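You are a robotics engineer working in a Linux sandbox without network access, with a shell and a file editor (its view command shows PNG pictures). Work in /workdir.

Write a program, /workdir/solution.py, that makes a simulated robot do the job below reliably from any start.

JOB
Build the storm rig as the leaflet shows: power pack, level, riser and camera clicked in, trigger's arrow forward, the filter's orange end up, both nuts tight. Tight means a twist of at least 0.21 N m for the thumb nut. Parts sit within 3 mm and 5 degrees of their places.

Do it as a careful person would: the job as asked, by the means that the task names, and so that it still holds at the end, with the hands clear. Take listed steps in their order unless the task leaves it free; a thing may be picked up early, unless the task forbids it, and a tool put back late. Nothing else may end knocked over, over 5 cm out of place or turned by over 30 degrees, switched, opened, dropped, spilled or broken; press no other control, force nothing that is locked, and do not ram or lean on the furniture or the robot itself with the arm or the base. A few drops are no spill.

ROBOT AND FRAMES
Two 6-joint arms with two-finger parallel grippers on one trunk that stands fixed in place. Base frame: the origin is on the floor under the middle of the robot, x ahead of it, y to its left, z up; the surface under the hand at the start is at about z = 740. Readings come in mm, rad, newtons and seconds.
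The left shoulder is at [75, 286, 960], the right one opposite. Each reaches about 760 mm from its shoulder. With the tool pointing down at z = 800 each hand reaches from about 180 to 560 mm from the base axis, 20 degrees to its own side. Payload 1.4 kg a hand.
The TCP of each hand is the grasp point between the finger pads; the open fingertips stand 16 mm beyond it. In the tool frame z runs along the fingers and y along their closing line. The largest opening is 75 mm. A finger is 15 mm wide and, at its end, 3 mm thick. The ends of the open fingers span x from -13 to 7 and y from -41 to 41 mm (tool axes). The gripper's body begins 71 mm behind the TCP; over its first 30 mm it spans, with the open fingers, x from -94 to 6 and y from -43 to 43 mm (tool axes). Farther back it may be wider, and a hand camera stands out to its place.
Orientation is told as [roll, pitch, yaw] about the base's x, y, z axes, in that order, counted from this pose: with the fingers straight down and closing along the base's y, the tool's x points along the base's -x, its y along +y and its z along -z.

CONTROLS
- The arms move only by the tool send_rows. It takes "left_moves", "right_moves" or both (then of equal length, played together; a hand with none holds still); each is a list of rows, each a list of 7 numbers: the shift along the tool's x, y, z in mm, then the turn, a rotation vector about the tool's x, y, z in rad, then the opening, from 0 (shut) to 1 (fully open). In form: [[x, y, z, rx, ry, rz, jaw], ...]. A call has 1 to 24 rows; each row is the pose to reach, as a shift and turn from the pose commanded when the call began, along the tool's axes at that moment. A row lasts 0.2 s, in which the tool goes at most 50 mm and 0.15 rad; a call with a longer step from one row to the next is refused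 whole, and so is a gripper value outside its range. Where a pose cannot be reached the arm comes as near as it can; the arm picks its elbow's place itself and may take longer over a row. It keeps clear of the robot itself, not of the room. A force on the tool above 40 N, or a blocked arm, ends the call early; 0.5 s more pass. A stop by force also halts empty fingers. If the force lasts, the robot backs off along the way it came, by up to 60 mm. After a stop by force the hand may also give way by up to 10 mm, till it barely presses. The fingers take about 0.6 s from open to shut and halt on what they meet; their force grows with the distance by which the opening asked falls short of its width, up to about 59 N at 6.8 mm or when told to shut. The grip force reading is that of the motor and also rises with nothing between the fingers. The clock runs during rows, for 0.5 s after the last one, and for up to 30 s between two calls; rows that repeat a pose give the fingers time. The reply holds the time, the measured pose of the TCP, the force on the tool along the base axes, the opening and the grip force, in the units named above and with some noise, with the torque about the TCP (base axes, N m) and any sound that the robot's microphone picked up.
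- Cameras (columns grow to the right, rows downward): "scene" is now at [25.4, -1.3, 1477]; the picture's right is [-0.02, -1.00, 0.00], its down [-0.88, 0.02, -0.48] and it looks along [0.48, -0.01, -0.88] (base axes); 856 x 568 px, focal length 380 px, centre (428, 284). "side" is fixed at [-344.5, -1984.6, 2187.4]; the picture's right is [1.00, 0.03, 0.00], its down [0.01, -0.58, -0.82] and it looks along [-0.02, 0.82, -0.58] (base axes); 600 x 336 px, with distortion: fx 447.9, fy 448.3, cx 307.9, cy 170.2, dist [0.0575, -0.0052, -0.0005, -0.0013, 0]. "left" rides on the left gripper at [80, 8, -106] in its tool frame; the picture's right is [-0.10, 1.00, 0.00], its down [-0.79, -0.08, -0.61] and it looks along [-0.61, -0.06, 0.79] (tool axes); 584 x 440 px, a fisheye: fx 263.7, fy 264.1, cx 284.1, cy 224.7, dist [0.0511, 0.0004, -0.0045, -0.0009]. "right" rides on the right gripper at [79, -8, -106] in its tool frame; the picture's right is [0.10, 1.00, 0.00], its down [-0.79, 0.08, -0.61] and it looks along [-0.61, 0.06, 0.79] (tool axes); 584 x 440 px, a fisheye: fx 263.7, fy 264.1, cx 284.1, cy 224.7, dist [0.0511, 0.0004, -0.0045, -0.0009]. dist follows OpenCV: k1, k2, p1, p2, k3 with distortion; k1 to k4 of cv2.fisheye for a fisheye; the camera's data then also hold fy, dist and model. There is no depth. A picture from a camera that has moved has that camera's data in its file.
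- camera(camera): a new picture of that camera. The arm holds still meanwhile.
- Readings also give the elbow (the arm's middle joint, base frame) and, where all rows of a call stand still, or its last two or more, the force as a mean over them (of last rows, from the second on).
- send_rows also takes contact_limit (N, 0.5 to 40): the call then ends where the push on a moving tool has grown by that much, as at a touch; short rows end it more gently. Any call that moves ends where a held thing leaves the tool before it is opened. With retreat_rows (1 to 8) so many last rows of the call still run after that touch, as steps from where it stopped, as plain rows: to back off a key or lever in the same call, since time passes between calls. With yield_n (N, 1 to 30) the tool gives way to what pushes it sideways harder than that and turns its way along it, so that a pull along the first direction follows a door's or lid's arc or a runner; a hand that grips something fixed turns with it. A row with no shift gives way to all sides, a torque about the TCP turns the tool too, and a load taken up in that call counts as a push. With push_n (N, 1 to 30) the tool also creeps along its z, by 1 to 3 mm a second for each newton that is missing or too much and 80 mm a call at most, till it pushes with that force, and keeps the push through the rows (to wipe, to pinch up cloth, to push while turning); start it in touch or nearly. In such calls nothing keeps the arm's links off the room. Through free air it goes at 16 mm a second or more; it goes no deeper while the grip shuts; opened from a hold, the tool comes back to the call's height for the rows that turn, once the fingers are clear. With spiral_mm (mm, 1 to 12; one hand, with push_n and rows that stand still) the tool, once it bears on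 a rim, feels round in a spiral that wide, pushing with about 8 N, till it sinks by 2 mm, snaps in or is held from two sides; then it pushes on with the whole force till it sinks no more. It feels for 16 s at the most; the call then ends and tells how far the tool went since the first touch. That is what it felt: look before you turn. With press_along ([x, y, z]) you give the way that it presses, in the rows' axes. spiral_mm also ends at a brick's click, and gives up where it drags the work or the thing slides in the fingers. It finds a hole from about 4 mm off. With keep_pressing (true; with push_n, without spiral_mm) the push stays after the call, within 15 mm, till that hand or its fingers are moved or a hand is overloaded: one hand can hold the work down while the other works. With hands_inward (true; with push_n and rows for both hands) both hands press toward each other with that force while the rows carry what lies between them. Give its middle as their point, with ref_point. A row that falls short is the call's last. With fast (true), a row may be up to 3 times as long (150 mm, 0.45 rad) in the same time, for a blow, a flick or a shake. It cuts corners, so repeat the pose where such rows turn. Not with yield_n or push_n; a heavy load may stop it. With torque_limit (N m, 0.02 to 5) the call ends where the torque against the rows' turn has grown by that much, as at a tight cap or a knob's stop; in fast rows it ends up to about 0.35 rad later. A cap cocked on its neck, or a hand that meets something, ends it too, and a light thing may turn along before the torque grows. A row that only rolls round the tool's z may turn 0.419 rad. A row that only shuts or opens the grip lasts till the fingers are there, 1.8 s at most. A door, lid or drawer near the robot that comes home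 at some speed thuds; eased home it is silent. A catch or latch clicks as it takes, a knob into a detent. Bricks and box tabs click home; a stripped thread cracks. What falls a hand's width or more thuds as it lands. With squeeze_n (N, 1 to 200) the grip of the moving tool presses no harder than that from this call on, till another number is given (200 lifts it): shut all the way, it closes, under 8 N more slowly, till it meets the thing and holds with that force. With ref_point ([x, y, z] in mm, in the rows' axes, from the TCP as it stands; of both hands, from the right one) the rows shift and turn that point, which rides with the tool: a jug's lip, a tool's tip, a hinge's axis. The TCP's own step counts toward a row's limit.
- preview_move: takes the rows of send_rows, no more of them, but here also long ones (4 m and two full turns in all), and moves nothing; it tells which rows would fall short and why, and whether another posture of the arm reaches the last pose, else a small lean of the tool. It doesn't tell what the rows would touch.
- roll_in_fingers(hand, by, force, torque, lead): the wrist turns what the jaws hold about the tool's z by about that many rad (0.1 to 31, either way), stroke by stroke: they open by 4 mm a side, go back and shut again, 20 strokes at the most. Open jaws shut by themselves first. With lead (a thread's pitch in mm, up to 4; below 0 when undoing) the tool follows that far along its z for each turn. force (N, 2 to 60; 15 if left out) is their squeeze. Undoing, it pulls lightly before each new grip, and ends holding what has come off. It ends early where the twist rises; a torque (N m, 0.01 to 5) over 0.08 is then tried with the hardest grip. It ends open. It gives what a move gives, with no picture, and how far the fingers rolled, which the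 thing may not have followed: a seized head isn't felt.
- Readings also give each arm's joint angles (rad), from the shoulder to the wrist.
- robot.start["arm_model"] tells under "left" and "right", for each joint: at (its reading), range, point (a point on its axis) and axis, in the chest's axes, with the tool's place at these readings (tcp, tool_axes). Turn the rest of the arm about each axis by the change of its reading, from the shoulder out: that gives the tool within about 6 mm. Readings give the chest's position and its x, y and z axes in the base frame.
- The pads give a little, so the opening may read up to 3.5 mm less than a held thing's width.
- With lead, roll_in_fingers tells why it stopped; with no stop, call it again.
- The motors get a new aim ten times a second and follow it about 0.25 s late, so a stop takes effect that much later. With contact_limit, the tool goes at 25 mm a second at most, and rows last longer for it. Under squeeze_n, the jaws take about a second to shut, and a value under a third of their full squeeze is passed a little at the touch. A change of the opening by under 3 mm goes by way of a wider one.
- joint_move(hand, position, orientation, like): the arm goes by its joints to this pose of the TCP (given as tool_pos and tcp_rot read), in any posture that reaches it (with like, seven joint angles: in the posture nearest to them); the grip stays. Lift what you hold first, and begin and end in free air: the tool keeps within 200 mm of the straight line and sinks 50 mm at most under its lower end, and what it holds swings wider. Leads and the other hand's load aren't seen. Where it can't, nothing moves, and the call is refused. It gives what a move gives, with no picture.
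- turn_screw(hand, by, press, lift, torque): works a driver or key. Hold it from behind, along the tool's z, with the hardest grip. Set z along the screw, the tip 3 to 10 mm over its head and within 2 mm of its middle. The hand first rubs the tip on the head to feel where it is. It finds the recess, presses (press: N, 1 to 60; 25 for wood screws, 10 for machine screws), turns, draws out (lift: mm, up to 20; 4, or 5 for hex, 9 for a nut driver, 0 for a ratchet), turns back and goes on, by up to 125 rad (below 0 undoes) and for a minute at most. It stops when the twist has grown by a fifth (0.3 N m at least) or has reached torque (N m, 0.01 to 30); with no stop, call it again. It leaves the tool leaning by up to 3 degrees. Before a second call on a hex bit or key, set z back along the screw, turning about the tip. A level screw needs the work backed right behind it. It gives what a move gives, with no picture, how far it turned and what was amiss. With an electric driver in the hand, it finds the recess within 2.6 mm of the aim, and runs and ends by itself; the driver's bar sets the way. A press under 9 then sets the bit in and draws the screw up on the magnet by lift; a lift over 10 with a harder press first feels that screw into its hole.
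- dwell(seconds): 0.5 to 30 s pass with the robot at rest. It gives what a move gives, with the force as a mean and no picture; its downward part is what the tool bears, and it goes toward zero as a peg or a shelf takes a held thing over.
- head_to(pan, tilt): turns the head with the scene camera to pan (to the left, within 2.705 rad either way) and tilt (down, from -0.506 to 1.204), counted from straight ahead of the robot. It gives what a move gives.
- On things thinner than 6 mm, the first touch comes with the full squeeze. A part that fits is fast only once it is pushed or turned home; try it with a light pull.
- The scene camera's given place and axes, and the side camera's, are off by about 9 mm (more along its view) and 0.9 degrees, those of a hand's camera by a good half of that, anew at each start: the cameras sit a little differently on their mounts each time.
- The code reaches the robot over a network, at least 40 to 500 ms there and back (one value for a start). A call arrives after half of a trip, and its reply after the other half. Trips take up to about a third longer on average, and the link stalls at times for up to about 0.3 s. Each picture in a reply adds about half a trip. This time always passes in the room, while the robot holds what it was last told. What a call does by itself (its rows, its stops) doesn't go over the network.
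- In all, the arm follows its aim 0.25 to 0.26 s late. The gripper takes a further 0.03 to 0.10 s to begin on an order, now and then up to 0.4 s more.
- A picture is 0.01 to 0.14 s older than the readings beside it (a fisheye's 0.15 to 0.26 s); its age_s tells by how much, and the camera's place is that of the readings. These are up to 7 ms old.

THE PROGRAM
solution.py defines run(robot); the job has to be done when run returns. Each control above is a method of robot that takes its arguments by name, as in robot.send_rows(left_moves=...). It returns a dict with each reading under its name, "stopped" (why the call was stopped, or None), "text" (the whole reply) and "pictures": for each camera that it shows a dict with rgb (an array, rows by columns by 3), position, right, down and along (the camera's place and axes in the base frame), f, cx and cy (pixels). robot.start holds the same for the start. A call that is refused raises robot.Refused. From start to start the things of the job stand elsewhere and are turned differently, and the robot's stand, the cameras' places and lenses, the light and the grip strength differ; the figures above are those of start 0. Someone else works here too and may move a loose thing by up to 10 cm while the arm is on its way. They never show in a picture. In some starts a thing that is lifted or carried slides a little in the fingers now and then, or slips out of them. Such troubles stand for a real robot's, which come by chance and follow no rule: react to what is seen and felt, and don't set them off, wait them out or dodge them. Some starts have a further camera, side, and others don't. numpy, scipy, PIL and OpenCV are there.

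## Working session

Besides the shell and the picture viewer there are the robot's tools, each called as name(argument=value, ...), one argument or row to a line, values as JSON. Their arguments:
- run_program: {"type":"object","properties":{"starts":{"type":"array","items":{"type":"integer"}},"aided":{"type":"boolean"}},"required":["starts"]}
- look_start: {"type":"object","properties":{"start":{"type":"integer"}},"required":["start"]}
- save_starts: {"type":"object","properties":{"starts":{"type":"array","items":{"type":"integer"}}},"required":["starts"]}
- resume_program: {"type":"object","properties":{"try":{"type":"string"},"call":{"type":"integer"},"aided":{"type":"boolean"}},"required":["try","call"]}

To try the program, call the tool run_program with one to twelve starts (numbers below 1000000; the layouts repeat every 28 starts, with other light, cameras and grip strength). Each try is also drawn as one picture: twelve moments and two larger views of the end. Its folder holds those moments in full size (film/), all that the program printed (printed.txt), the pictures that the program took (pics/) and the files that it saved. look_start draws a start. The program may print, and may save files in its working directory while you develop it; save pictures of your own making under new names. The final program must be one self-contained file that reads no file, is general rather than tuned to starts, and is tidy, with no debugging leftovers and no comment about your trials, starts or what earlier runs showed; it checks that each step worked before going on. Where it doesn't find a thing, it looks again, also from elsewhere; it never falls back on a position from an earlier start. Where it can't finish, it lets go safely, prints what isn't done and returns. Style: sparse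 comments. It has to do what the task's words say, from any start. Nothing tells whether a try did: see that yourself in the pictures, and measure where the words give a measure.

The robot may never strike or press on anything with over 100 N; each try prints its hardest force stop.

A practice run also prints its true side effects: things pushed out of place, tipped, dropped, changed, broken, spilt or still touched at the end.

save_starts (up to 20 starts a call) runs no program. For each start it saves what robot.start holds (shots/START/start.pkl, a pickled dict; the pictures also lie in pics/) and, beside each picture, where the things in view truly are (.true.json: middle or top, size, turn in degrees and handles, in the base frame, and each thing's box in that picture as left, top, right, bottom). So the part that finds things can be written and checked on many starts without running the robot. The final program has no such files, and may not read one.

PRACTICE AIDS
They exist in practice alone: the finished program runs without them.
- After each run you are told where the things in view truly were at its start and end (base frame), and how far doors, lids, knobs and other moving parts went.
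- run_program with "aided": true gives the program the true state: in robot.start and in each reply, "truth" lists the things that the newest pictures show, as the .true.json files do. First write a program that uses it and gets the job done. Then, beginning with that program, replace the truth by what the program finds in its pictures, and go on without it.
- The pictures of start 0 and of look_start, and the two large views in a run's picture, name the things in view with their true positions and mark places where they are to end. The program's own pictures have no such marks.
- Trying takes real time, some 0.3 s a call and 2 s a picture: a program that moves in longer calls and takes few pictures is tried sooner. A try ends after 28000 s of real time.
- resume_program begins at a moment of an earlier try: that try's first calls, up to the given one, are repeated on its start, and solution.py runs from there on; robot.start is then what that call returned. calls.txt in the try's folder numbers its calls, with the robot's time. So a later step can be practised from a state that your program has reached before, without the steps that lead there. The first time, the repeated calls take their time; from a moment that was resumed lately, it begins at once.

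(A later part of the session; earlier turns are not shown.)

run_program(
  starts=[140,141,142,143,144,145,149,150,162,163,164,166],
  aided=false,
)

```text
start 140: the program ran to its end; ended at 2166 s after 915 calls; force stops 0; side effects: none; picture: runs/037_start140/film.png
truly, at the start (base frame, mm): ground plate middle [381.0, -42.0, 760.0], turned -95.0 degrees; lightning trigger middle [240.0, -184.0, 755.0], turned 68.0 degrees; filter holder middle [346.0, -419.0, 781.0], turned -78.0 degrees; square dark filter middle [414.0, -430.0, 782.0], turned -90.0 degrees; tall graduated filter middle [455.0, -430.0, 795.0], turned -90.0 degrees; round weight middle [693.0, 200.0, 748.0], turned -71.0 degrees; round weight middle [562.0, -13.0, 748.0], turned 179.0 degrees; roof post middle [505.0, 370.0, 847.0], turned -90.0 degrees; roof post middle [505.0, 300.0, 847.0], turned -90.0 degrees; rain roof middle [352.0, 261.0, 752.0], turned -88.0 degrees; camera riser middle [569.0, -380.0, 766.0], turned 99.0 degrees; power pack middle [575.0, -196.0, 760.0], turned -81.0 degrees; bubble level middle [235.0, -101.0, 750.0], turned -37.0 degrees; silver camera middle [446.0, -267.0, 788.0], turned 100.0 degrees; thumb nut middle [501.0, 212.0, 747.0], turned 5.0 degrees; thumb nut middle [238.0, 5.0, 747.0], turned -110.0 degrees
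truly, at the end (base frame, mm): ground plate middle [376.0, -44.0, 760.0], turned -75.0 degrees; lightning trigger middle [383.0, -43.0, 901.0], turned -74.0 degrees; filter holder middle [295.0, -66.0, 838.0], turned -75.0 degrees; square dark filter middle [296.0, -66.0, 838.0], turned 105.0 degrees; tall graduated filter middle [288.0, -68.0, 850.0], turned 105.0 degrees; round weight middle [402.0, 58.0, 757.0], turned -18.0 degrees; round weight middle [450.0, -120.0, 757.0], turned 127.0 degrees; roof post middle [382.0, -143.0, 851.0], turned -166.0 degrees; roof post middle [332.0, 44.0, 851.0], turned -167.0 degrees; rain roof middle [356.0, -50.0, 947.0], turned -75.0 degrees; camera riser middle [369.0, -48.0, 775.0], turned -75.0 degrees; power pack middle [432.0, -30.0, 769.0], turned -75.0 degrees; bubble level middle [337.0, -146.0, 759.0], turned -104.0 degrees; silver camera middle [351.0, -51.0, 843.0], turned -75.0 degrees; thumb nut middle [382.0, -143.0, 945.0], turned -37.0 degrees; thumb nut middle [332.0, 44.0, 945.0], turned -59.0 degrees
cpu 301 calls 915 ["('PRINT', 'The storm rig is built.')"]

start 141: the program ran to its end; ended at 1863 s after 769 calls; force stops 0; side effects: none; picture: runs/037_start141/film.png
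truly, at the start (base frame, mm): ground plate middle [353.0, -58.0, 760.0], turned -91.0 degrees; lightning trigger middle [566.0, -385.0, 755.0], turned 86.0 degrees; filter holder middle [254.0, -511.0, 781.0], turned -28.0 degrees; square dark filter middle [364.0, -480.0, 782.0], turned -90.0 degrees; tall graduated filter middle [405.0, -480.0, 795.0], turned -90.0 degrees; round weight middle [325.0, 385.0, 748.0], turned -135.0 degrees; round weight middle [584.0, 238.0, 748.0], turned -103.0 degrees; roof post middle [455.0, 320.0, 847.0], turned -90.0 degrees; roof post middle [455.0, 250.0, 847.0], turned -90.0 degrees; rain roof middle [295.0, 212.0, 752.0], turned 158.0 degrees; camera riser middle [219.0, -316.0, 766.0], turned 125.0 degrees; power pack middle [489.0, -217.0, 760.0], turned -119.0 degrees; bubble level middle [494.0, -5.0, 750.0], turned -119.0 degrees; silver camera middle [360.0, -301.0, 788.0], turned -91.0 degrees; thumb nut middle [200.0, 56.0, 747.0], turned -87.0 degrees; thumb nut middle [294.0, -447.0, 747.0], turned -77.0 degrees
truly, at the end (base frame, mm): ground plate middle [337.0, -66.0, 760.0], turned -79.0 degrees; lightning trigger middle [345.0, -65.0, 901.0], turned -78.0 degrees; filter holder middle [255.0, -83.0, 838.0], turned -78.0 degrees; square dark filter middle [256.0, -82.0, 838.0], turned 102.0 degrees; tall graduated filter middle [247.0, -84.0, 850.0], turned 102.0 degrees; round weight middle [370.0, 35.0, 757.0], turned -77.0 degrees; round weight middle [406.0, -145.0, 757.0], turned 141.0 degrees; roof post middle [298.0, 25.0, 851.0], turned -171.0 degrees; roof post middle [336.0, -165.0, 851.0], turned -171.0 degrees; rain roof middle [317.0, -70.0, 947.0], turned 102.0 degrees; camera riser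 middle [330.0, -69.0, 775.0], turned -78.0 degrees; power pack middle [394.0, -55.0, 769.0], turned -79.0 degrees; bubble level middle [292.0, -165.0, 759.0], turned 111.0 degrees; silver camera middle [312.0, -71.0, 843.0], turned -78.0 degrees; thumb nut middle [298.0, 25.0, 945.0], turned -28.0 degrees; thumb nut middle [336.0, -165.0, 945.0], turned -169.0 degrees
cpu 157 calls 769 ["('PRINT', 'The storm rig is built.')"]

start 142: the program ran to its end; ended at 1713 s after 841 calls; force stops 0; side effects: none; picture: runs/037_start142/film.png
truly, at the start (base frame, mm): ground plate middle [451.0, -120.0, 760.0], turned -92.0 degrees; lightning trigger middle [565.0, -499.0, 755.0], turned -53.0 degrees; filter holder middle [300.0, -514.0, 781.0], turned -95.0 degrees; square dark filter middle [464.0, -480.0, 782.0], turned -90.0 degrees; tall graduated filter middle [505.0, -480.0, 795.0], turned -90.0 degrees; round weight middle [623.0, 326.0, 748.0], turned -108.0 degrees; round weight middle [578.0, 85.0, 748.0], turned -102.0 degrees; roof post middle [555.0, 320.0, 847.0], turned -90.0 degrees; roof post middle [555.0, 250.0, 847.0], turned -90.0 degrees; rain roof middle [404.0, 210.0, 752.0], turned -60.0 degrees; camera riser middle [386.0, -382.0, 766.0], turned -161.0 degrees; power pack middle [644.0, -53.0, 760.0], turned 130.0 degrees; bubble level middle [316.0, -249.0, 750.0], turned -36.0 degrees; silver camera middle [603.0, -373.0, 788.0], turned -179.0 degrees; thumb nut middle [297.0, -189.0, 747.0], turned -122.0 degrees; thumb nut middle [251.0, -43.0, 747.0], turned -95.0 degrees
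truly, at the end (base frame, mm): ground plate middle [402.0, -139.0, 760.0], turned -76.0 degrees; lightning trigger middle [409.0, -137.0, 901.0], turned -75.0 degrees; filter holder middle [321.0, -159.0, 838.0], turned -76.0 degrees; square dark filter middle [322.0, -159.0, 838.0], turned -76.0 degrees; tall graduated filter middle [313.0, -161.0, 850.0], turned 104.0 degrees; round weight middle [475.0, -216.0, 757.0], turned -52.0 degrees; round weight middle [430.0, -37.0, 757.0], turned -52.0 degrees; roof post middle [406.0, -238.0, 851.0], turned -168.0 degrees; roof post middle [359.0, -50.0, 851.0], turned -168.0 degrees; rain roof middle [383.0, -144.0, 947.0], turned -76.0 degrees; camera riser middle [395.0, -143.0, 775.0], turned -76.0 degrees; power pack middle [458.0, -125.0, 769.0], turned -76.0 degrees; bubble level middle [361.0, -240.0, 759.0], turned -44.0 degrees; silver camera middle [377.0, -145.0, 843.0], turned -76.0 degrees; thumb nut middle [406.0, -238.0, 945.0], turned 160.0 degrees; thumb nut middle [360.0, -50.0, 945.0], turned -147.0 degrees
cpu 169 calls 841 ["('PRINT', 'The storm rig is built.')"]

start 143: the program ran to its end; ended at 792 s after 370 calls; force stops 3, the hardest at 43 N; side effects: none; picture: runs/037_start143/film.png
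truly, at the start (base frame, mm): ground plate middle [440.0, -218.0, 760.0], turned -84.0 degrees; lightning trigger middle [566.0, -577.0, 755.0], turned -156.0 degrees; filter holder middle [357.0, -552.0, 781.0], turned 119.0 degrees; square dark filter middle [464.0, -580.0, 782.0], turned -90.0 degrees; tall graduated filter middle [505.0, -580.0, 795.0], turned -90.0 degrees; round weight middle [523.0, 27.0, 748.0], turned 12.0 degrees; round weight middle [728.0, 122.0, 748.0], turned 169.0 degrees; roof post middle [555.0, 220.0, 847.0], turned -90.0 degrees; roof post middle [555.0, 150.0, 847.0], turned -90.0 degrees; rain roof middle [374.0, 52.0, 752.0], turned -88.0 degrees; camera riser middle [409.0, -438.0, 766.0], turned 84.0 degrees; power pack middle [604.0, -215.0, 760.0], turned 89.0 degrees; bubble level middle [584.0, -329.0, 750.0], turned -57.0 degrees; silver camera middle [528.0, -426.0, 788.0], turned 5.0 degrees; thumb nut middle [298.0, -143.0, 747.0], turned -142.0 degrees; thumb nut middle [292.0, -412.0, 747.0], turned -113.0 degrees
truly, at the end (base frame, mm): ground plate middle [385.0, -22.0, 760.0], turned -75.0 degrees; lightning trigger middle [562.0, -633.0, 755.0], turned -153.0 degrees; filter holder middle [357.0, -552.0, 781.0], turned 119.0 degrees; square dark filter middle [464.0, -580.0, 782.0], turned -90.0 degrees; tall graduated filter middle [505.0, -580.0, 795.0], turned -90.0 degrees; round weight middle [410.0, 80.0, 757.0], turned -108.0 degrees; round weight middle [459.0, -96.0, 757.0], turned 101.0 degrees; roof post middle [555.0, 220.0, 847.0], turned -90.0 degrees; roof post middle [555.0, 150.0, 847.0], turned -90.0 degrees; rain roof middle [386.0, 267.0, 752.0], turned 0.0 degrees; camera riser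 middle [377.0, -26.0, 775.0], turned -75.0 degrees; power pack middle [441.0, -6.0, 769.0], turned -74.0 degrees; bubble level middle [346.0, -124.0, 759.0], turned -72.0 degrees; silver camera middle [360.0, -29.0, 843.0], turned -75.0 degrees; thumb nut middle [605.0, 346.0, 747.0], turned 132.0 degrees; thumb nut middle [292.0, -412.0, 747.0], turned -113.0 degrees
cpu 147 calls 370 ["('PRINT', 'Not done: lightning trigger, filter holder, square dark filter, tall graduated filter, roof post, roof post, rain roof, thumb nut, thumb nut.')"]

start 144: the program ran to its end; ended at 1571 s after 768 calls; force stops 0; side effects: none; picture: runs/037_start144/film.png
truly, at the start (base frame, mm): ground plate middle [421.0, -38.0, 760.0], turned -91.0 degrees; lightning trigger middle [536.0, -469.0, 755.0], turned -86.0 degrees; filter holder middle [293.0, -495.0, 781.0], turned 84.0 degrees; square dark filter middle [414.0, -430.0, 782.0], turned -90.0 degrees; tall graduated filter middle [455.0, -430.0, 795.0], turned -90.0 degrees; round weight middle [642.0, 254.0, 748.0], turned 2.0 degrees; round weight middle [598.0, 72.0, 748.0], turned 15.0 degrees; roof post middle [505.0, 370.0, 847.0], turned -90.0 degrees; roof post middle [505.0, 300.0, 847.0], turned -90.0 degrees; rain roof middle [345.0, 228.0, 752.0], turned -162.0 degrees; camera riser middle [365.0, -282.0, 766.0], turned 7.0 degrees; power pack middle [594.0, -152.0, 760.0], turned -178.0 degrees; bubble level middle [265.0, -35.0, 750.0], turned 102.0 degrees; silver camera middle [495.0, -298.0, 788.0], turned -71.0 degrees; thumb nut middle [259.0, 22.0, 747.0], turned -121.0 degrees; thumb nut middle [585.0, -39.0, 747.0], turned -63.0 degrees
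truly, at the end (base frame, mm): ground plate middle [370.0, 1.0, 760.0], turned -74.0 degrees; lightning trigger middle [377.0, 4.0, 901.0], turned -74.0 degrees; filter holder middle [290.0, -22.0, 838.0], turned -74.0 degrees; square dark filter middle [291.0, -22.0, 838.0], turned 106.0 degrees; tall graduated filter middle [282.0, -24.0, 850.0], turned 106.0 degrees; round weight middle [446.0, -73.0, 757.0], turned 17.0 degrees; roof post middle [378.0, -97.0, 851.0], turned -166.0 degrees; roof post middle [324.0, 89.0, 851.0], turned -166.0 degrees; rain roof middle [350.0, -4.0, 947.0], turned 106.0 degrees; camera riser middle [363.0, -3.0, 775.0], turned -74.0 degrees; power pack middle [426.0, 18.0, 769.0], turned -74.0 degrees; bubble level middle [333.0, -101.0, 759.0], turned 93.0 degrees; silver camera middle [345.0, -6.0, 843.0], turned -74.0 degrees; thumb nut middle [378.0, -97.0, 945.0], turned 81.0 degrees; thumb nut middle [324.0, 89.0, 945.0], turned -51.0 degrees
cpu 146 calls 768 ["('PRINT', 'The storm rig is built.')"]

start 145: the program ran to its end; ended at 2010 s after 862 calls; force stops 0; side effects: none; picture: runs/037_start145/film.png
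truly, at the start (base frame, mm): ground plate middle [454.0, -249.0, 760.0], turned -95.0 degrees; lightning trigger middle [308.0, -651.0, 755.0], turned -29.0 degrees; filter holder middle [272.0, -530.0, 781.0], turned 121.0 degrees; square dark filter middle [414.0, -630.0, 782.0], turned -90.0 degrees; tall graduated filter middle [455.0, -630.0, 795.0], turned -90.0 degrees; round weight middle [608.0, 113.0, 748.0], turned -40.0 degrees; round weight middle [624.0, -55.0, 748.0], turned -35.0 degrees; roof post middle [505.0, 170.0, 847.0], turned -90.0 degrees; roof post middle [505.0, 100.0, 847.0], turned -90.0 degrees; rain roof middle [353.0, 130.0, 752.0], turned 62.0 degrees; camera riser middle [378.0, -461.0, 766.0], turned -130.0 degrees; power pack middle [277.0, -224.0, 760.0], turned 174.0 degrees; bubble level middle [246.0, -676.0, 750.0], turned -88.0 degrees; silver camera middle [516.0, -485.0, 788.0], turned 61.0 degrees; thumb nut middle [249.0, -162.0, 747.0], turned -153.0 degrees; thumb nut middle [302.0, -348.0, 747.0], turned 136.0 degrees
truly, at the end (base frame, mm): ground plate middle [420.0, -177.0, 760.0], turned -90.0 degrees; lightning trigger middle [427.0, -178.0, 901.0], turned -91.0 degrees; filter holder middle [336.0, -176.0, 838.0], turned -91.0 degrees; square dark filter middle [337.0, -175.0, 838.0], turned 89.0 degrees; tall graduated filter middle [328.0, -175.0, 850.0], turned 89.0 degrees; round weight middle [471.0, -269.0, 757.0], turned -20.0 degrees; round weight middle [473.0, -85.0, 757.0], turned -137.0 degrees; roof post middle [401.0, -80.0, 851.0], turned 178.0 degrees; roof post middle [399.0, -274.0, 851.0], turned 177.0 degrees; rain roof middle [400.0, -177.0, 947.0], turned 90.0 degrees; camera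 riser middle [412.0, -179.0, 775.0], turned -90.0 degrees; power pack middle [478.0, -178.0, 769.0], turned -91.0 degrees; bubble level middle [355.0, -265.0, 759.0], turned -109.0 degrees; silver camera middle [394.0, -177.0, 843.0], turned -91.0 degrees; thumb nut middle [399.0, -274.0, 945.0], turned 5.0 degrees; thumb nut middle [401.0, -80.0, 945.0], turned 92.0 degrees
cpu 156 calls 862 ["('PRINT', 'The storm rig is built.')"]

start 149: the program ran to its end; ended at 1994 s after 816 calls; force stops 0; side effects: none; picture: runs/037_start149/film.png
truly, at the start (base frame, mm): ground plate middle [394.0, -48.0, 760.0], turned -87.0 degrees; lightning trigger middle [290.0, -456.0, 755.0], turned 101.0 degrees; filter holder middle [395.0, -249.0, 781.0], turned -62.0 degrees; square dark filter middle [414.0, -430.0, 782.0], turned -90.0 degrees; tall graduated filter middle [455.0, -430.0, 795.0], turned -90.0 degrees; round weight middle [550.0, 181.0, 748.0], turned -66.0 degrees; round weight middle [576.0, 73.0, 748.0], turned 86.0 degrees; roof post middle [505.0, 370.0, 847.0], turned -90.0 degrees; roof post middle [505.0, 300.0, 847.0], turned -90.0 degrees; rain roof middle [344.0, 285.0, 752.0], turned -71.0 degrees; camera riser middle [305.0, -271.0, 766.0], turned -102.0 degrees; power pack middle [563.0, -9.0, 760.0], turned 36.0 degrees; bubble level middle [244.0, -90.0, 750.0], turned 90.0 degrees; silver camera middle [510.0, -285.0, 788.0], turned 103.0 degrees; thumb nut middle [585.0, -89.0, 747.0], turned 78.0 degrees; thumb nut middle [235.0, -14.0, 747.0], turned 97.0 degrees
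truly, at the end (base frame, mm): ground plate middle [371.0, -20.0, 760.0], turned -88.0 degrees; lightning trigger middle [378.0, -20.0, 901.0], turned -88.0 degrees; filter holder middle [287.0, -23.0, 838.0], turned -88.0 degrees; square dark filter middle [288.0, -23.0, 838.0], turned 92.0 degrees; tall graduated filter middle [279.0, -23.0, 850.0], turned 92.0 degrees; round weight middle [419.0, 73.0, 757.0], turned -138.0 degrees; round weight middle [425.0, -111.0, 757.0], turned 115.0 degrees; roof post middle [354.0, -118.0, 851.0], turned -179.0 degrees; roof post middle [347.0, 76.0, 851.0], turned -90.0 degrees; rain roof middle [350.0, -21.0, 947.0], turned -88.0 degrees; camera riser middle [363.0, -23.0, 775.0], turned -88.0 degrees; power pack middle [429.0, -18.0, 769.0], turned -88.0 degrees; bubble level middle [310.0, -111.0, 759.0], turned -8.0 degrees; silver camera middle [345.0, -21.0, 843.0], turned -88.0 degrees; thumb nut middle [347.0, 76.0, 945.0], turned -100.0 degrees; thumb nut middle [354.0, -118.0, 945.0], turned -94.0 degrees
cpu 218 calls 816 ["('PRINT', 'The storm rig is built.')"]

start 150: the program ran to its end; ended at 2109 s after 919 calls; force stops 0; side effects: none; picture: runs/037_start150/film.png
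truly, at the start (base frame, mm): ground plate middle [450.0, -172.0, 760.0], turned -90.0 degrees; lightning trigger middle [637.0, -494.0, 755.0], turned -112.0 degrees; filter holder middle [591.0, -399.0, 781.0], turned -132.0 degrees; square dark filter middle [464.0, -530.0, 782.0], turned -90.0 degrees; tall graduated filter middle [505.0, -530.0, 795.0], turned -90.0 degrees; round weight middle [614.0, -18.0, 748.0], turned -15.0 degrees; round weight middle [626.0, -125.0, 748.0], turned 110.0 degrees; roof post middle [555.0, 270.0, 847.0], turned -90.0 degrees; roof post middle [555.0, 200.0, 847.0], turned -90.0 degrees; rain roof middle [416.0, 103.0, 752.0], turned -88.0 degrees; camera riser middle [318.0, -539.0, 766.0], turned 9.0 degrees; power pack middle [599.0, -220.0, 760.0], turned -104.0 degrees; bubble level middle [258.0, -9.0, 750.0], turned 87.0 degrees; silver camera middle [372.0, -394.0, 788.0], turned 128.0 degrees; thumb nut middle [311.0, -212.0, 747.0], turned -13.0 degrees; thumb nut middle [283.0, -145.0, 747.0], turned -145.0 degrees
truly, at the end (base frame, mm): ground plate middle [345.0, -196.0, 760.0], turned -90.0 degrees; lightning trigger middle [352.0, -196.0, 901.0], turned -90.0 degrees; filter holder middle [261.0, -196.0, 838.0], turned -90.0 degrees; square dark filter middle [262.0, -196.0, 838.0], turned 90.0 degrees; tall graduated filter middle [253.0, -196.0, 850.0], turned 90.0 degrees; round weight middle [396.0, -288.0, 757.0], turned -71.0 degrees; round weight middle [397.0, -105.0, 757.0], turned 125.0 degrees; roof post middle [324.0, -293.0, 851.0], turned 178.0 degrees; roof post middle [325.0, -99.0, 851.0], turned 178.0 degrees; rain roof middle [324.0, -196.0, 947.0], turned -90.0 degrees; camera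 riser middle [337.0, -198.0, 775.0], turned -90.0 degrees; power pack middle [403.0, -196.0, 769.0], turned -90.0 degrees; bubble level middle [280.0, -284.0, 759.0], turned 127.0 degrees; silver camera middle [319.0, -196.0, 843.0], turned -90.0 degrees; thumb nut middle [324.0, -293.0, 945.0], turned -137.0 degrees; thumb nut middle [325.0, -99.0, 945.0], turned 158.0 degrees
cpu 359 calls 919 ["('PRINT', 'The storm rig is built.')"]

start 162: the program ran to its end; ended at 1510 s after 645 calls; force stops 0; side effects: none; picture: runs/037_start162/film.png
truly, at the start (base frame, mm): ground plate middle [427.0, -275.0, 760.0], turned -97.0 degrees; lightning trigger middle [332.0, -648.0, 755.0], turned -120.0 degrees; filter holder middle [544.0, -637.0, 781.0], turned 114.0 degrees; square dark filter middle [414.0, -630.0, 782.0], turned -90.0 degrees; tall graduated filter middle [455.0, -630.0, 795.0], turned -90.0 degrees; round weight middle [506.0, 25.0, 748.0], turned 151.0 degrees; round weight middle [610.0, 186.0, 748.0], turned 135.0 degrees; roof post middle [505.0, 170.0, 847.0], turned -90.0 degrees; roof post middle [505.0, 100.0, 847.0], turned -90.0 degrees; rain roof middle [331.0, 95.0, 752.0], turned -100.0 degrees; camera riser middle [544.0, -494.0, 766.0], turned 161.0 degrees; power pack middle [261.0, -239.0, 760.0], turned -137.0 degrees; bubble level middle [570.0, -326.0, 750.0], turned 149.0 degrees; silver camera middle [407.0, -507.0, 788.0], turned 15.0 degrees; thumb nut middle [564.0, -92.0, 747.0], turned -103.0 degrees; thumb nut middle [293.0, -155.0, 747.0], turned -102.0 degrees
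truly, at the end (base frame, mm): ground plate middle [309.0, -199.0, 760.0], turned -90.0 degrees; lightning trigger middle [318.0, -198.0, 901.0], turned -90.0 degrees; filter holder middle [226.0, -199.0, 838.0], turned -90.0 degrees; square dark filter middle [227.0, -199.0, 838.0], turned 90.0 degrees; tall graduated filter middle [218.0, -199.0, 850.0], turned 90.0 degrees; round weight middle [361.0, -107.0, 757.0], turned -35.0 degrees; round weight middle [362.0, -291.0, 757.0], turned 137.0 degrees; roof post middle [290.0, -296.0, 851.0], turned -180.0 degrees; roof post middle [289.0, -102.0, 851.0], turned -180.0 degrees; rain roof middle [291.0, -196.0, 956.0], turned -88.0 degrees; camera riser middle [301.0, -201.0, 775.0], turned -90.0 degrees; power pack middle [367.0, -199.0, 769.0], turned -90.0 degrees; bubble level middle [246.0, -287.0, 759.0], turned -146.0 degrees; silver camera middle [283.0, -199.0, 843.0], turned -90.0 degrees; thumb nut middle [564.0, -92.0, 747.0], turned -103.0 degrees; thumb nut middle [659.0, -291.0, 753.0], turned 81.0 degrees
cpu 363 calls 645 ["('PRINT', 'Not done: thumb nut, thumb nut.')"]

start 163: the program ran to its end; ended at 1670 s after 743 calls; force stops 0; side effects: none; picture: runs/037_start163/film.png
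truly, at the start (base frame, mm): ground plate middle [427.0, -69.0, 760.0], turned -87.0 degrees; lightning trigger middle [278.0, -424.0, 755.0], turned 151.0 degrees; filter holder middle [273.0, -511.0, 781.0], turned -104.0 degrees; square dark filter middle [414.0, -480.0, 782.0], turned -90.0 degrees; tall graduated filter middle [455.0, -480.0, 795.0], turned -90.0 degrees; round weight middle [593.0, 120.0, 748.0], turned -138.0 degrees; round weight middle [595.0, -130.0, 748.0], turned 51.0 degrees; roof post middle [505.0, 320.0, 847.0], turned -90.0 degrees; roof post middle [505.0, 250.0, 847.0], turned -90.0 degrees; rain roof middle [340.0, 265.0, 752.0], turned 16.0 degrees; camera riser middle [261.0, -235.0, 766.0], turned -46.0 degrees; power pack middle [525.0, -356.0, 760.0], turned 91.0 degrees; bubble level middle [264.0, -333.0, 750.0], turned -62.0 degrees; silver camera middle [399.0, -320.0, 788.0], turned 32.0 degrees; thumb nut middle [255.0, -61.0, 747.0], turned -8.0 degrees; thumb nut middle [239.0, -136.0, 747.0], turned 48.0 degrees
truly, at the end (base frame, mm): ground plate middle [353.0, -33.0, 760.0], turned -74.0 degrees; lightning trigger middle [360.0, -32.0, 901.0], turned -74.0 degrees; filter holder middle [272.0, -56.0, 838.0], turned -74.0 degrees; square dark filter middle [273.0, -55.0, 838.0], turned 106.0 degrees; tall graduated filter middle [265.0, -58.0, 850.0], turned 106.0 degrees; round weight middle [377.0, 70.0, 757.0], turned -115.0 degrees; round weight middle [428.0, -107.0, 757.0], turned 89.0 degrees; roof post middle [361.0, -132.0, 851.0], turned -166.0 degrees; roof post middle [307.0, 54.0, 851.0], turned -166.0 degrees; rain roof middle [334.0, -38.0, 947.0], turned -74.0 degrees; camera riser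 middle [346.0, -37.0, 775.0], turned -74.0 degrees; power pack middle [409.0, -17.0, 769.0], turned -74.0 degrees; bubble level middle [316.0, -135.0, 759.0], turned 55.0 degrees; silver camera middle [328.0, -40.0, 843.0], turned -74.0 degrees; thumb nut middle [308.0, 55.0, 945.0], turned 107.0 degrees; thumb nut middle [361.0, -132.0, 945.0], turned -4.0 degrees
cpu 136 calls 743 ["('PRINT', 'The storm rig is built.')"]

start 164: the program ran to its end; ended at 1692 s after 774 calls; force stops 0; side effects: none; picture: runs/037_start164/film.png
truly, at the start (base frame, mm): ground plate middle [419.0, -38.0, 760.0], turned -91.0 degrees; lightning trigger middle [388.0, -371.0, 755.0], turned -56.0 degrees; filter holder middle [377.0, -468.0, 781.0], turned -124.0 degrees; square dark filter middle [464.0, -430.0, 782.0], turned -90.0 degrees; tall graduated filter middle [505.0, -430.0, 795.0], turned -90.0 degrees; round weight middle [652.0, -49.0, 748.0], turned 64.0 degrees; round weight middle [712.0, 186.0, 748.0], turned -24.0 degrees; roof post middle [555.0, 370.0, 847.0], turned -90.0 degrees; roof post middle [555.0, 300.0, 847.0], turned -90.0 degrees; rain roof middle [381.0, 289.0, 752.0], turned 123.0 degrees; camera riser middle [403.0, -252.0, 766.0], turned 41.0 degrees; power pack middle [676.0, -391.0, 760.0], turned -2.0 degrees; bubble level middle [329.0, -213.0, 750.0], turned 72.0 degrees; silver camera middle [575.0, -268.0, 788.0], turned 35.0 degrees; thumb nut middle [370.0, 121.0, 747.0], turned -2.0 degrees; thumb nut middle [313.0, -418.0, 747.0], turned 180.0 degrees
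truly, at the end (base frame, mm): ground plate middle [340.0, 6.0, 760.0], turned -89.0 degrees; lightning trigger middle [348.0, 6.0, 901.0], turned -89.0 degrees; filter holder middle [256.0, 4.0, 838.0], turned -89.0 degrees; square dark filter middle [258.0, 4.0, 838.0], turned 91.0 degrees; tall graduated filter middle [249.0, 5.0, 850.0], turned 91.0 degrees; round weight middle [390.0, 99.0, 757.0], turned 45.0 degrees; round weight middle [394.0, -86.0, 757.0], turned 165.0 degrees; roof post middle [318.0, 102.0, 851.0], turned 179.0 degrees; roof post middle [323.0, -92.0, 851.0], turned 180.0 degrees; rain roof middle [320.0, 5.0, 947.0], turned 92.0 degrees; camera riser middle [332.0, 4.0, 775.0], turned -88.0 degrees; power pack middle [398.0, 7.0, 769.0], turned -89.0 degrees; bubble level middle [278.0, -84.0, 759.0], turned 54.0 degrees; silver camera middle [314.0, 5.0, 843.0], turned -89.0 degrees; thumb nut middle [319.0, 102.0, 945.0], turned 96.0 degrees; thumb nut middle [323.0, -92.0, 945.0], turned 83.0 degrees
cpu 159 calls 774 ["('PRINT', 'The storm rig is built.')"]

start 166: the program ran to its end; ended at 2048 s after 767 calls; force stops 0; side effects: none; picture: runs/037_start166/film.png
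truly, at the start (base frame, mm): ground plate middle [517.0, -157.0, 760.0], turned -87.0 degrees; lightning trigger middle [377.0, -445.0, 755.0], turned -172.0 degrees; filter holder middle [592.0, -645.0, 781.0], turned -134.0 degrees; square dark filter middle [514.0, -530.0, 782.0], turned -90.0 degrees; tall graduated filter middle [555.0, -530.0, 795.0], turned -90.0 degrees; round weight middle [710.0, 161.0, 748.0], turned 112.0 degrees; round weight middle [443.0, 41.0, 748.0], turned 129.0 degrees; roof post middle [605.0, 270.0, 847.0], turned -90.0 degrees; roof post middle [605.0, 200.0, 847.0], turned -90.0 degrees; rain roof middle [441.0, 216.0, 752.0], turned 28.0 degrees; camera riser middle [737.0, -513.0, 766.0], turned -23.0 degrees; power pack middle [370.0, -327.0, 760.0], turned -76.0 degrees; bubble level middle [340.0, 20.0, 750.0], turned 4.0 degrees; silver camera middle [548.0, -400.0, 788.0], turned -86.0 degrees; thumb nut middle [658.0, -51.0, 747.0], turned 44.0 degrees; thumb nut middle [361.0, -188.0, 747.0], turned 115.0 degrees
truly, at the end (base frame, mm): ground plate middle [387.0, -126.0, 760.0], turned -90.0 degrees; lightning trigger middle [395.0, -126.0, 901.0], turned -89.0 degrees; filter holder middle [303.0, -126.0, 838.0], turned -90.0 degrees; square dark filter middle [305.0, -126.0, 838.0], turned 90.0 degrees; tall graduated filter middle [296.0, -126.0, 850.0], turned 91.0 degrees; round weight middle [439.0, -218.0, 757.0], turned 19.0 degrees; round weight middle [439.0, -34.0, 757.0], turned 129.0 degrees; roof post middle [367.0, -29.0, 851.0], turned -180.0 degrees; roof post middle [368.0, -223.0, 851.0], turned -180.0 degrees; rain roof middle [369.0, -126.0, 956.0], turned -89.0 degrees; camera riser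 middle [379.0, -128.0, 775.0], turned -89.0 degrees; power pack middle [445.0, -126.0, 769.0], turned -90.0 degrees; bubble level middle [324.0, -215.0, 759.0], turned -87.0 degrees; silver camera middle [361.0, -126.0, 843.0], turned -90.0 degrees; thumb nut middle [658.0, -51.0, 747.0], turned 44.0 degrees; thumb nut middle [387.0, -645.0, 747.0], turned -21.0 degrees
cpu 454 calls 767 ["('PRINT', 'Not done: rain roof, thumb nut, thumb nut.')"]
```

```bash
cd /workdir; python tmp/sd.py '037_*' 1 | cut -c1-1500
```

```text
== 037_start140 aside-nutX levelr0[1] aside-nut aside-camer packr30[9] >0 126!power pack slipped out of fingers. packr25[5] >0 packr0[0] weighl38[3] weighl44[4] riserr20[8] >0 riserr0[1] camerr0[0] 314!no lightning trigger is in sight. triggr12[1] >0 triggr20[0] holder0[2] darkr10[2] gradr20[1] postl30[1] postl20[0] 496witness(-0,0,1,-0,1,1) roofl20[0] nutl0[2] >0 548!thumb nut slipped out of fingers. nutl0[3] >0 nutr0[2] drag-nut 735!thumb nut has not moved as expected. nutl21[26] 753PASSr >0 nutl0[1] 915!The storm rig is built.
== 037_start141 aside-nutX levelr0[1] aside-nut packr10[2] weighl0[1] weighl30[2] riserr12[2] camerr0[0] triggr44[2] >0 triggr10[0] holder12[2] darkr10[2] gradr10[1] postl30[1] postl20[0] roofl0[0] >0 roofl20[0] nutr0[1] nutl0[1] 769!The storm rig is built.
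== 037_start142 aside-nut levelr10[3] packl50[5] >0 packr0[0] weighl20[2] drag-weigh weighl50[11] >0 199!there is no room to set round weight down. >90 weighl42[9] >0 weighr20[2] riserr0[1] camerr20[1] triggr20[2] holder0[1] darkr2[2] gradr10[1] postl60[7] postl20[0] 478witness(-1,0,-1,-0,0,0) roofl38[1] nutl0[1] >0 nutr0[1] 673!there is no way to bring a thumb nut to its plac nutr15[14] 679!thumb nut does not stand as expected. nutl38[8] >0 nutr0[1] 841!The storm rig is built.
== 037_start143 aside-roof aside-nut levelr12[1] packr20[9] >0 packr10[0] weighl0[1] drag-weigh weighl44[11] 222!left hand met something on its way. weighl44[6] 234!left hand met something on its way. weighl44[9] 247!left hand met something on its way. drag-weigh weighl38[9] riserr0[1] camerr10[1] triggr32[12] 360!lightning trigger does not stand as expected. 363!there is no way to bring a lightning trigger to  370!Stopped: too many setbacks. 370!Not done: lightning trigger, filter holder, squa
== 037_start144 aside-nut levell20[2] 74!bubble level does not stand as expected. levelr12[4] packr30[1] weighl30[2] weighl38[2] riserr12[3] camerr0[1] triggr10[1] holder10[1] darkr10[2] gradr10[1] postl30[0] postl20[0] roofl20[0] nutl20[7] >0 nutr0[1] nutr30[8] >0 nutl0[1] 768!The storm rig is built.
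== 037_start145 aside-nut levelr0[1] packr0[0] weighr38[2] weighl30[2] >0 weighr0[1] 188!round weight slipped out of fingers. weighl10[2] >0 weighr0[1] riserr0[1] camerr0[0] triggr0[4] holder0[1] darkr10[2] gradr20[1] postr44[2] postl30[1] roofr20[1] nutr0[1] 862!The storm rig is built.
== 037_start149 aside-nut levelr0[1] packr38[1] >0 packr0[0] weighl10[2] weighl44[4] riserr10[1] camerr0[1] triggr0[0] >0 triggr10[0] 272!lightning trigger slipped out of fingers. triggr15[12] >0 triggr10[0] holder10[2] darkr10[2] gradr10[1] postl30[0] postl20[0] 463witness(-0,0,-1,-0,-0,0) roofl30[0] nutr0[1] nutr48[14] >0 nutl0[2] 816!The storm rig is built.
== 037_start150 aside-roofX 26!rain roof cannot be shifted. aside-nut levelr0[1] packr38[2] >0 packr10[0] weighr30[2] weighr38[2] riserr0[1] 207!camera riser slipped out of fingers. riserr24[17] 223PASSl >0 riserl30[2] camerr0[1] triggr38[1] holder25[4] 334!filter holder does not stand as expected. holder25[7] 340!filter holder does not stand as expected. holder25[10] 346!filter holder does not stand as expected. holder25[14] darkr20[2] gradr20[2] postl60[7] 497witness(1,0,-1,-0,1,-1) postl30[0] 544witness(-0,0,-1,-0,0,-2) roofl44[1] 602witness(0,0,-1,-0,5,-0) nutr0[1] nutl0[1] >0 nutr0[1] 919!The storm rig is built.
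== 037_start162 aside-roofX 27!rain roof cannot be shifted. aside-nut aside-pack levelr30[2] packr0[0] weighl0[1] weighl44[3] riserr20[1] camerr10[0] triggr10[0] holder38[3] darkr20[2] gradr29[2] postl60[7] postl20[0] 399witness(-1,0,-2,-1,-0,-3) roofl38[1] 470!rain roof is not in its seat. nutr0[2] 594!right hand met something on its way. 643!Stopped: too many setbacks. 645!Not done: thumb nut, thumb nut.
== 037_start163 aside-nut levelr0[1] packr0[0] weighl30[2] weighr30[2] riserr0[2] camerr0[0] triggr30[1] holder12[2] darkr10[2] gradr20[1] postl30[1] postl20[0] 389witness(-1,0,-4,-1,0,-3) roofl20[0] nutr0[2] >0 nutl0[1] 743!The storm rig is built.
== 037_start164 aside-nut levelr0[1] packr53[12] >0 packl30[1] weighr44[3] 139!round weight does not stand as expected. weighr38[4] weighl48[11] >0 weighr0[1] riserr0[1] >0 riserr0[1] camerr20[1] >0 camerr0[1] triggr10[0] holder10[1] darkr10[2] gradr10[1] postl30[0] roofl30[0] nutr0[1] nutl0[2] 774!The storm rig is built.
== 037_start166 aside-nut levelr0[1] packr0[0] weighl0[1] drag-weigh 221!left arm fell short of its way. weighl51[12] 228!round weight does not stand as expected. weighl44[6] aside-camer riserr60[12] >0 riserl20[1] camerr20[1] >0 camerr0[1] triggr10[0] holder51[11] >0 holder0[1] darkr20[2] gradr30[2] postl50[6] postl30[1] roofl38[1] 619!rain roof is not in its seat. 642!rain roof is not home. roofr31[1] 648!rain roof does not stand as expected. roofr21[2] 654!rain roof does not stand as expected. 682!rain roof is not in its seat. 727!no rain roof is in sight. 750!rain roof is not home. roofl45[3] 756!rain roof does not stand as expected. roofr11[4] 764!rain roof does not stand as expected. 764!Stopped: too many setbacks. 767!Not done: rain roof, thumb nut, thumb nut.
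```

```bash
cd /workdir && python show.py 037_start143 2 185 372 | cut -c1-230 | head -190
```

```text
== 037_start143
185 look roof0.96/0 plat0.78/6 stan0.65/3 weig0.96/2 post0.89/1 post0.87/0
185 held weig0.75/0
185 aimed [0.7 0.2 29.4]
189 l 12 {'contact_limit': 6} [405. 62. 774.1] F [-2. 1. -1.] w 49.2 
189 lowered [-0.7 0.1 1.3]
190 look roof0.94/1 plat0.75/2 stan0.62/1 weig0.95/2 post0.84/0
190 held weig0.64/0
190 seen [0.2 -0. 1.5]
193 look roof0.97/1 plat0.77/8 stan0.67/2 post0.93/1 post0.86/0 weig0.77/3
193 left [-0.2 -0.3 -0. ] None True
193 drag round weight [-49.4 -7.9 0. ] 0.8
196 look ?stan0.36/16 weig0.91/35
200 look weig0.83/38
204 l 7 {'contact_limit': 4} [713.9 109.5 793. ] F [2. 0. -1.] w 0.0 stopped in row 5 (left hand): touch
205 l 6 {'push_n': 8} [717.2 108.4 788.8] F [-7. 3. 6.] w 0.0 
206 l 5 {'push_n': 8} [707.4 105.3 787.6] F [-0. -0. 8.] w 0.0 
207 l 6 {'push_n': 8} [690.6 101.9 786.7] F [2. 1. 8.] w 0.0 
208 l 6 {'push_n': 8} [670.8 97.4 785.3] F [5. 0. 8.] w 0.0 
212 look stan0.60/13 weig0.86/1
212 step 3 round weight left 44.0 10.9 True
216 look stan0.58/6 weig0.94/6 post0.97/1 post0.86/2
219 look ?stan0.69/43 weig0.78/21 post0.86/28
220 l 8 {'contact_limit': 14} [676.6 90.4 789.8] F [1. -0. -2.] w 67.9 stopped in row 6 (left hand): touch
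222 l 6 {'contact_limit': 14} [682.2 92.5 781. ] F [4. -2. -2.] w 67.9 stopped in row 6 (left hand): touch
222 trace 
222 PRINT Setback: the left hand met something on its way.
226 survey plat0.88/2 roof0.99/9 leaf0.88/11 rise0.90/1 nut0.92/14 nut0.88/0 trig0.88/3 came0.86/1 weig0.97/10 hold0.93/1
226 step 3 round weight left 44.0 5.6 False
229 look stan0.61/5 weig0.92/21 post0.95/2 post0.86/4
231 look ?stan0.42/32 weig0.82/20 !post0.06/5
232 l 7 {'contact_limit': 14} [689.6 89. 801.5] F [-6. 3. 1.] w 67.9 stopped in row 5 (left hand): touch
234 l 7 {'contact_limit': 14} [688.4 94.1 789.1] F [-8. 4. -2.] w 67.9 stopped in row 5 (left hand): the force on the tool passed its limit at 40 N (the readings are from after the stop)
234 trace 
234 PRINT Setback: the left hand met something on its way.
238 survey plat0.88/2 roof0.99/9 leaf0.88/11 rise0.90/1 nut0.91/14 nut0.88/0 trig0.89/3 came0.86/1 weig0.97/11 hold0.93/1
238 step 3 round weight left 44.0 8.7 False
241 look stan0.61/1 weig0.93/25 post0.90/1 post0.84/1
243 look ?stan0.25/10 weig0.73/10 !nut0.03/3 !post0.00/1 stan0.47/25 ?nut0.00/0 post0.84/10
245 l 7 {'contact_limit': 14} [684.4 91.1 788.5] F [-6. 2. -3.] w 67.9 stopped in row 6 (left hand): the force on the tool passed its limit at 43 N (the readings are from after the stop)
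247 l 6 {'contact_limit': 14} [682.2 95.3 779.4] F [-3. 1. -3.] w 67.9 stopped in row 5 (left hand): the force on the tool passed its limit at 40 N (the readings are from after the stop)
247 trace 
247 PRINT Setback: the left hand met something on its way.
251 survey plat0.88/2 roof0.99/8 leaf0.88/11 rise0.91/1 nut0.92/14 nut0.87/0 trig0.88/3 came0.86/1 hold0.93/1
255 look stan0.68/23 post0.81/6
255 guesses [681. 105.1 744.6] [(0.95, [682.0, 107.0, 747.0], 2), (0.94, [682.0, 107.0, 747.0], 2), (0.56, [526.0, 124.0, 861.0], 90)]
257 look !stan0.13/1 weig0.93/3 ?nut0.00/0 !post0.03/7 ?stan0.48/46 ?nut0.00/4 !post0.37/13
259 look !stan0.05/1 weig0.93/7 !post0.05/10 !stan0.01/2 post0.61/8
259 decide round weight [(0.33, 1), (0.27, 2), (0.32, 0), (0.28, 2), (-0.03, 90), (0.04, 90), (0.28, 2), (0.28, 2), (0.33, 0), (0.03, 91), (0.11, 90), (0.28, 2), (0.27, 2), (0.32, 0), (0.01, 87), (0.12, 90)]
261 look ?plat0.00/0 !stan0.22/27 !post0.30/28 ?plat0.20/9 !stan0.21/6 post0.87/24
261 guesses [681.8 106.8 750. ] [(0.92, [686.0, 108.0, 749.0], 2), (0.82, [690.0, 109.0, 748.0], 2), (0.04, [445.0, -8.0, 815.0], 92)]
263 look stan0.67/6 weig0.90/0 post0.81/1
265 look ?stan0.03/0 !weig0.45/41 !post0.09/0 ?stan0.05/7 weig0.60/12 !post0.00/4
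265 decide round weight [(0.62, 1), (0.48, 0), (0.52, 0), (0.61, 0), (-0.04, 92), (0.11, 90), (0.5, 1), (0.63, 0), (0.5, 1), (0.51, 1), (0.51, 1), (0.62, 0)]
265 drag round weight [-36.3 -34.4 0. ] 0.7
268 look stan0.59/27 weig0.82/9 post0.70/7
271 look stan0.59/5 weig0.85/2 post0.62/1
275 l 7 {'contact_limit': 4} [669.2 98.2 792.1] F [4. -3. -1.] w 0.0 stopped in row 3 (left hand): touch
276 l 6 {'push_n': 8} [673.3 98.8 787.1] F [-3. 1. 6.] w 0.0 
277 l 6 {'push_n': 8} [667.9 91.3 785.4] F [-3. 5. 9.] w 0.0 
278 l 7 {'push_n': 8} [655.5 75.8 784.7] F [3. 1. 9.] w 0.0 
279 l 7 {'push_n': 8} [639.7 63. 783.9] F [6. -0. 9.] w 0.0 
283 look stan0.61/15 weig0.69/1 post0.80/4
283 step 3 round weight left 38.0 8.6 False
286 look stan0.69/12 weig0.95/15 post0.91/2 post0.86/4
289 look stan0.64/3 weig0.81/7 ?nut0.30/5 post0.96/0 post0.82/0
290 l 7 {'contact_limit': 14} [644.8 62.5 777.7] F [-0. -0. 1.] w 67.8 
291 l 3 {'contact_limit': 14} [646.1 61.9 778.6] F [-3. 1. 0.] w 67.8 
296 look !plat0.00/2 ?came0.18/13
296 held weig0.67/5
297 l 4 {'contact_limit': 16} [444.9 -113.4 831.9] F [1. -0. -1.] w 49.2 
298 l 3 {'contact_limit': 16} [442.4 -111.9 826.8] F [-1. 0. -1.] w 49.2 
299 look plat0.68/6 came0.81/2
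299 held weig0.68/2
300 l 3 {'contact_limit': 16} [443. -112.8 826.3] F [-3. 2. -2.] w 49.2 
301 l 3 {'contact_limit': 16} [443.1 -112.2 826.3] F [-2. 2. -2.] w 49.2 
302 look plat0.70/6 came0.83/3
302 held weig0.67/1
302 aimed [1.1 0.2 29. ]
305 l 12 {'contact_limit': 6} [442. -112.4 798. ] F [-2. 2. -2.] w 49.2 
305 lowered [0.5 -0.6 0.9]
306 look plat0.70/19 came0.90/5
306 held weig0.61/5
306 seen [1.6 0.8 0.8]
309 look plat0.65/4 came0.82/2 weig0.72/2
309 left [0.1 0.2 -0.6] None True
309 step 4 camera riser right 0.0 0.9 False
313 look came0.61/3 rise0.68/1 hold0.85/2 stan0.57/1 trig0.81/1 nut0.89/2 filt0.69/0
315 look came0.63/1 rise0.74/1 hold0.85/2 stan0.55/0 nut0.84/1 trig0.82/1 filt0.66/1
316 r 7 {'contact_limit': 14} [409.7 -442.5 794. ] F [-0. 0. 1.] w 75.0 
322 look plat0.65/1 roof0.65/1 stan0.82/0 post0.89/0 post0.79/0
322 held rise0.57/3
323 r 5 {'contact_limit': 16} [376.2 -24.1 821.9] F [-1. -1. -1.] w 65.6 
324 look plat0.66/1 stan0.82/0 post0.93/0 post0.83/0
324 held rise0.51/0
325 r 3 {'contact_limit': 16} [375.8 -23.5 818.1] F [-1. -2. -1.] w 65.6 
326 r 3 {'contact_limit': 16} [376.6 -23.6 818.5] F [-1. -1. -1.] w 65.6 
327 look plat0.66/0 stan0.82/1 post0.90/0 post0.85/1
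327 held rise0.52/0
327 aimed [-0.2 0.5 16.2]
328 r 9 {'contact_limit': 6} [375.9 -24.3 811.4] F [0. -0. -2.] w 65.6 stopped in row 4 (right hand): touch
328 lowered [0.5 -0. 9.2]
329 r 8 {'push_n': 12} [375.8 -23.8 800.9] F [-2. 0. 10.] w 65.6 heard: snap
330 look plat0.66/5 stan0.81/1 post0.96/0 post0.81/0
330 held rise0.57/0
330 seen [-0.3 0.1 0.1]
333 look plat0.74/1 roof0.58/1 stan0.79/1 post0.91/0 post0.79/0 rise0.75/0
333 left [-0. 0.1 0.7] snap True
333 step 5 silver camera right 10.0 1.1 False
336 look came0.68/5 stan0.77/1 trig0.80/2 filt0.81/1
338 look came0.70/2 stan0.77/1 trig0.81/2 filt0.76/1
339 r 7 {'contact_limit': 14} [558.8 -391.1 814.5] F [-4. 1. -1.] w 59.6 
345 look 
345 held came0.52/6
346 r 5 {'contact_limit': 16} [397.5 -52.6 881.5] F [-1. -0. -3.] w 41.9 
347 r 3 {'contact_limit': 16} [396.9 -51.4 879.9] F [-2. -1. -5.] w 41.9 
348 look 
348 held came0.54/0
349 r 3 {'contact_limit': 16} [398.5 -50.3 877.2] F [-1. -0. -4.] w 41.9 
350 r 3 {'contact_limit': 16} [398.3 -51. 875.5] F [-2. -2. -5.] w 41.9 
351 r 3 {'contact_limit': 16} [398.5 -51.4 876. ] F [-0. 0. -4.] w 41.9 
352 look 
352 held came0.54/0
352 aimed [-0.1 0.6 9.2]
353 r 6 {'contact_limit': 6} [397.1 -51.3 868.1] F [1. -1. 1.] w 41.9 stopped in row 6 (right hand): touch
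353 lowered [-0.2 -0.6 1.1]
354 r 8 {'push_n': 12} [397.3 -51.4 866.5] F [4. 4. 8.] w 41.9 heard: snap
355 look 
355 held came0.53/0
355 seen [-0.1 -0.3 -0.4]
358 look plat0.68/2 came0.65/1
358 left [-0.1 -0.2 0.1] snap True
358 step 6 lightning trigger right 32.0 11.9 True
360 look stan0.56/0 !trig0.00/0 filt0.90/2 filt0.65/4 FOUND trig 57mm 3deg
360 trace 
360 PRINT Setback: the lightning trigger does not stand as expected.
363 survey plat0.84/2 roof0.99/10 leaf0.88/12 nut0.92/14 nut0.88/0 trig0.92/7 hold0.93/1
363 trace 
363 PRINT Setback: there is no way to bring a lightning trigger to its place.
364 survey plat0.84/2 roof0.99/9 leaf0.88/12 nut0.92/14 nut0.87/0 trig0.92/7 hold0.93/1
364 trace 
364 PRINT Setback: there is no way to bring a lightning trigger to its place.
365 survey plat0.84/2 roof0.99/9 leaf0.88/12 nut0.92/14 nut0.87/0 trig0.92/7 hold0.93/1
365 trace 
365 PRINT Setback: there is no way to bring a lightning trigger to its place.
366 survey plat0.84/2 roof0.99/9 leaf0.88/12 nut0.92/14 nut0.88/0 trig0.92/7 hold0.93/1
366 trace 
366 PRINT Setback: there is no way to bring a lightning trigger to its place.
367 survey plat0.83/2 roof0.99/10 leaf0.88/12 nut0.92/14 nut0.88/0 trig0.92/7 hold0.94/1
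367 trace 
367 PRINT Setback: there is no way to bring a lightning trigger to its place.
368 survey plat0.84/2 roof0.99/9 leaf0.88/12 nut0.92/14 nut0.87/0 trig0.92/7 hold0.93/1
368 trace 
368 PRINT Setback: there is no way to bring a lightning trigger to its place.
369 survey plat0.84/2 roof0.99/9 leaf0.88/12 nut0.92/14 nut0.87/0 trig0.92/7 hold0.94/1
369 trace 
369 PRINT Setback: there is no way to bring a lightning trigger to its place.
370 survey plat0.83/2 roof0.99/9 leaf0.88/12 nut0.92/14 nut0.88/0 trig0.92/6 hold0.93/1
370 trace 
370 PRINT Setback: there is no way to bring a lightning trigger to its place.
370 PRINT Stopped: too many setbacks.
370 PRINT Not done: lightning trigger, filter holder, square dark filter, tall graduated filter, roof post, roof post, rain roof, thumb nut, thumb nut.
```

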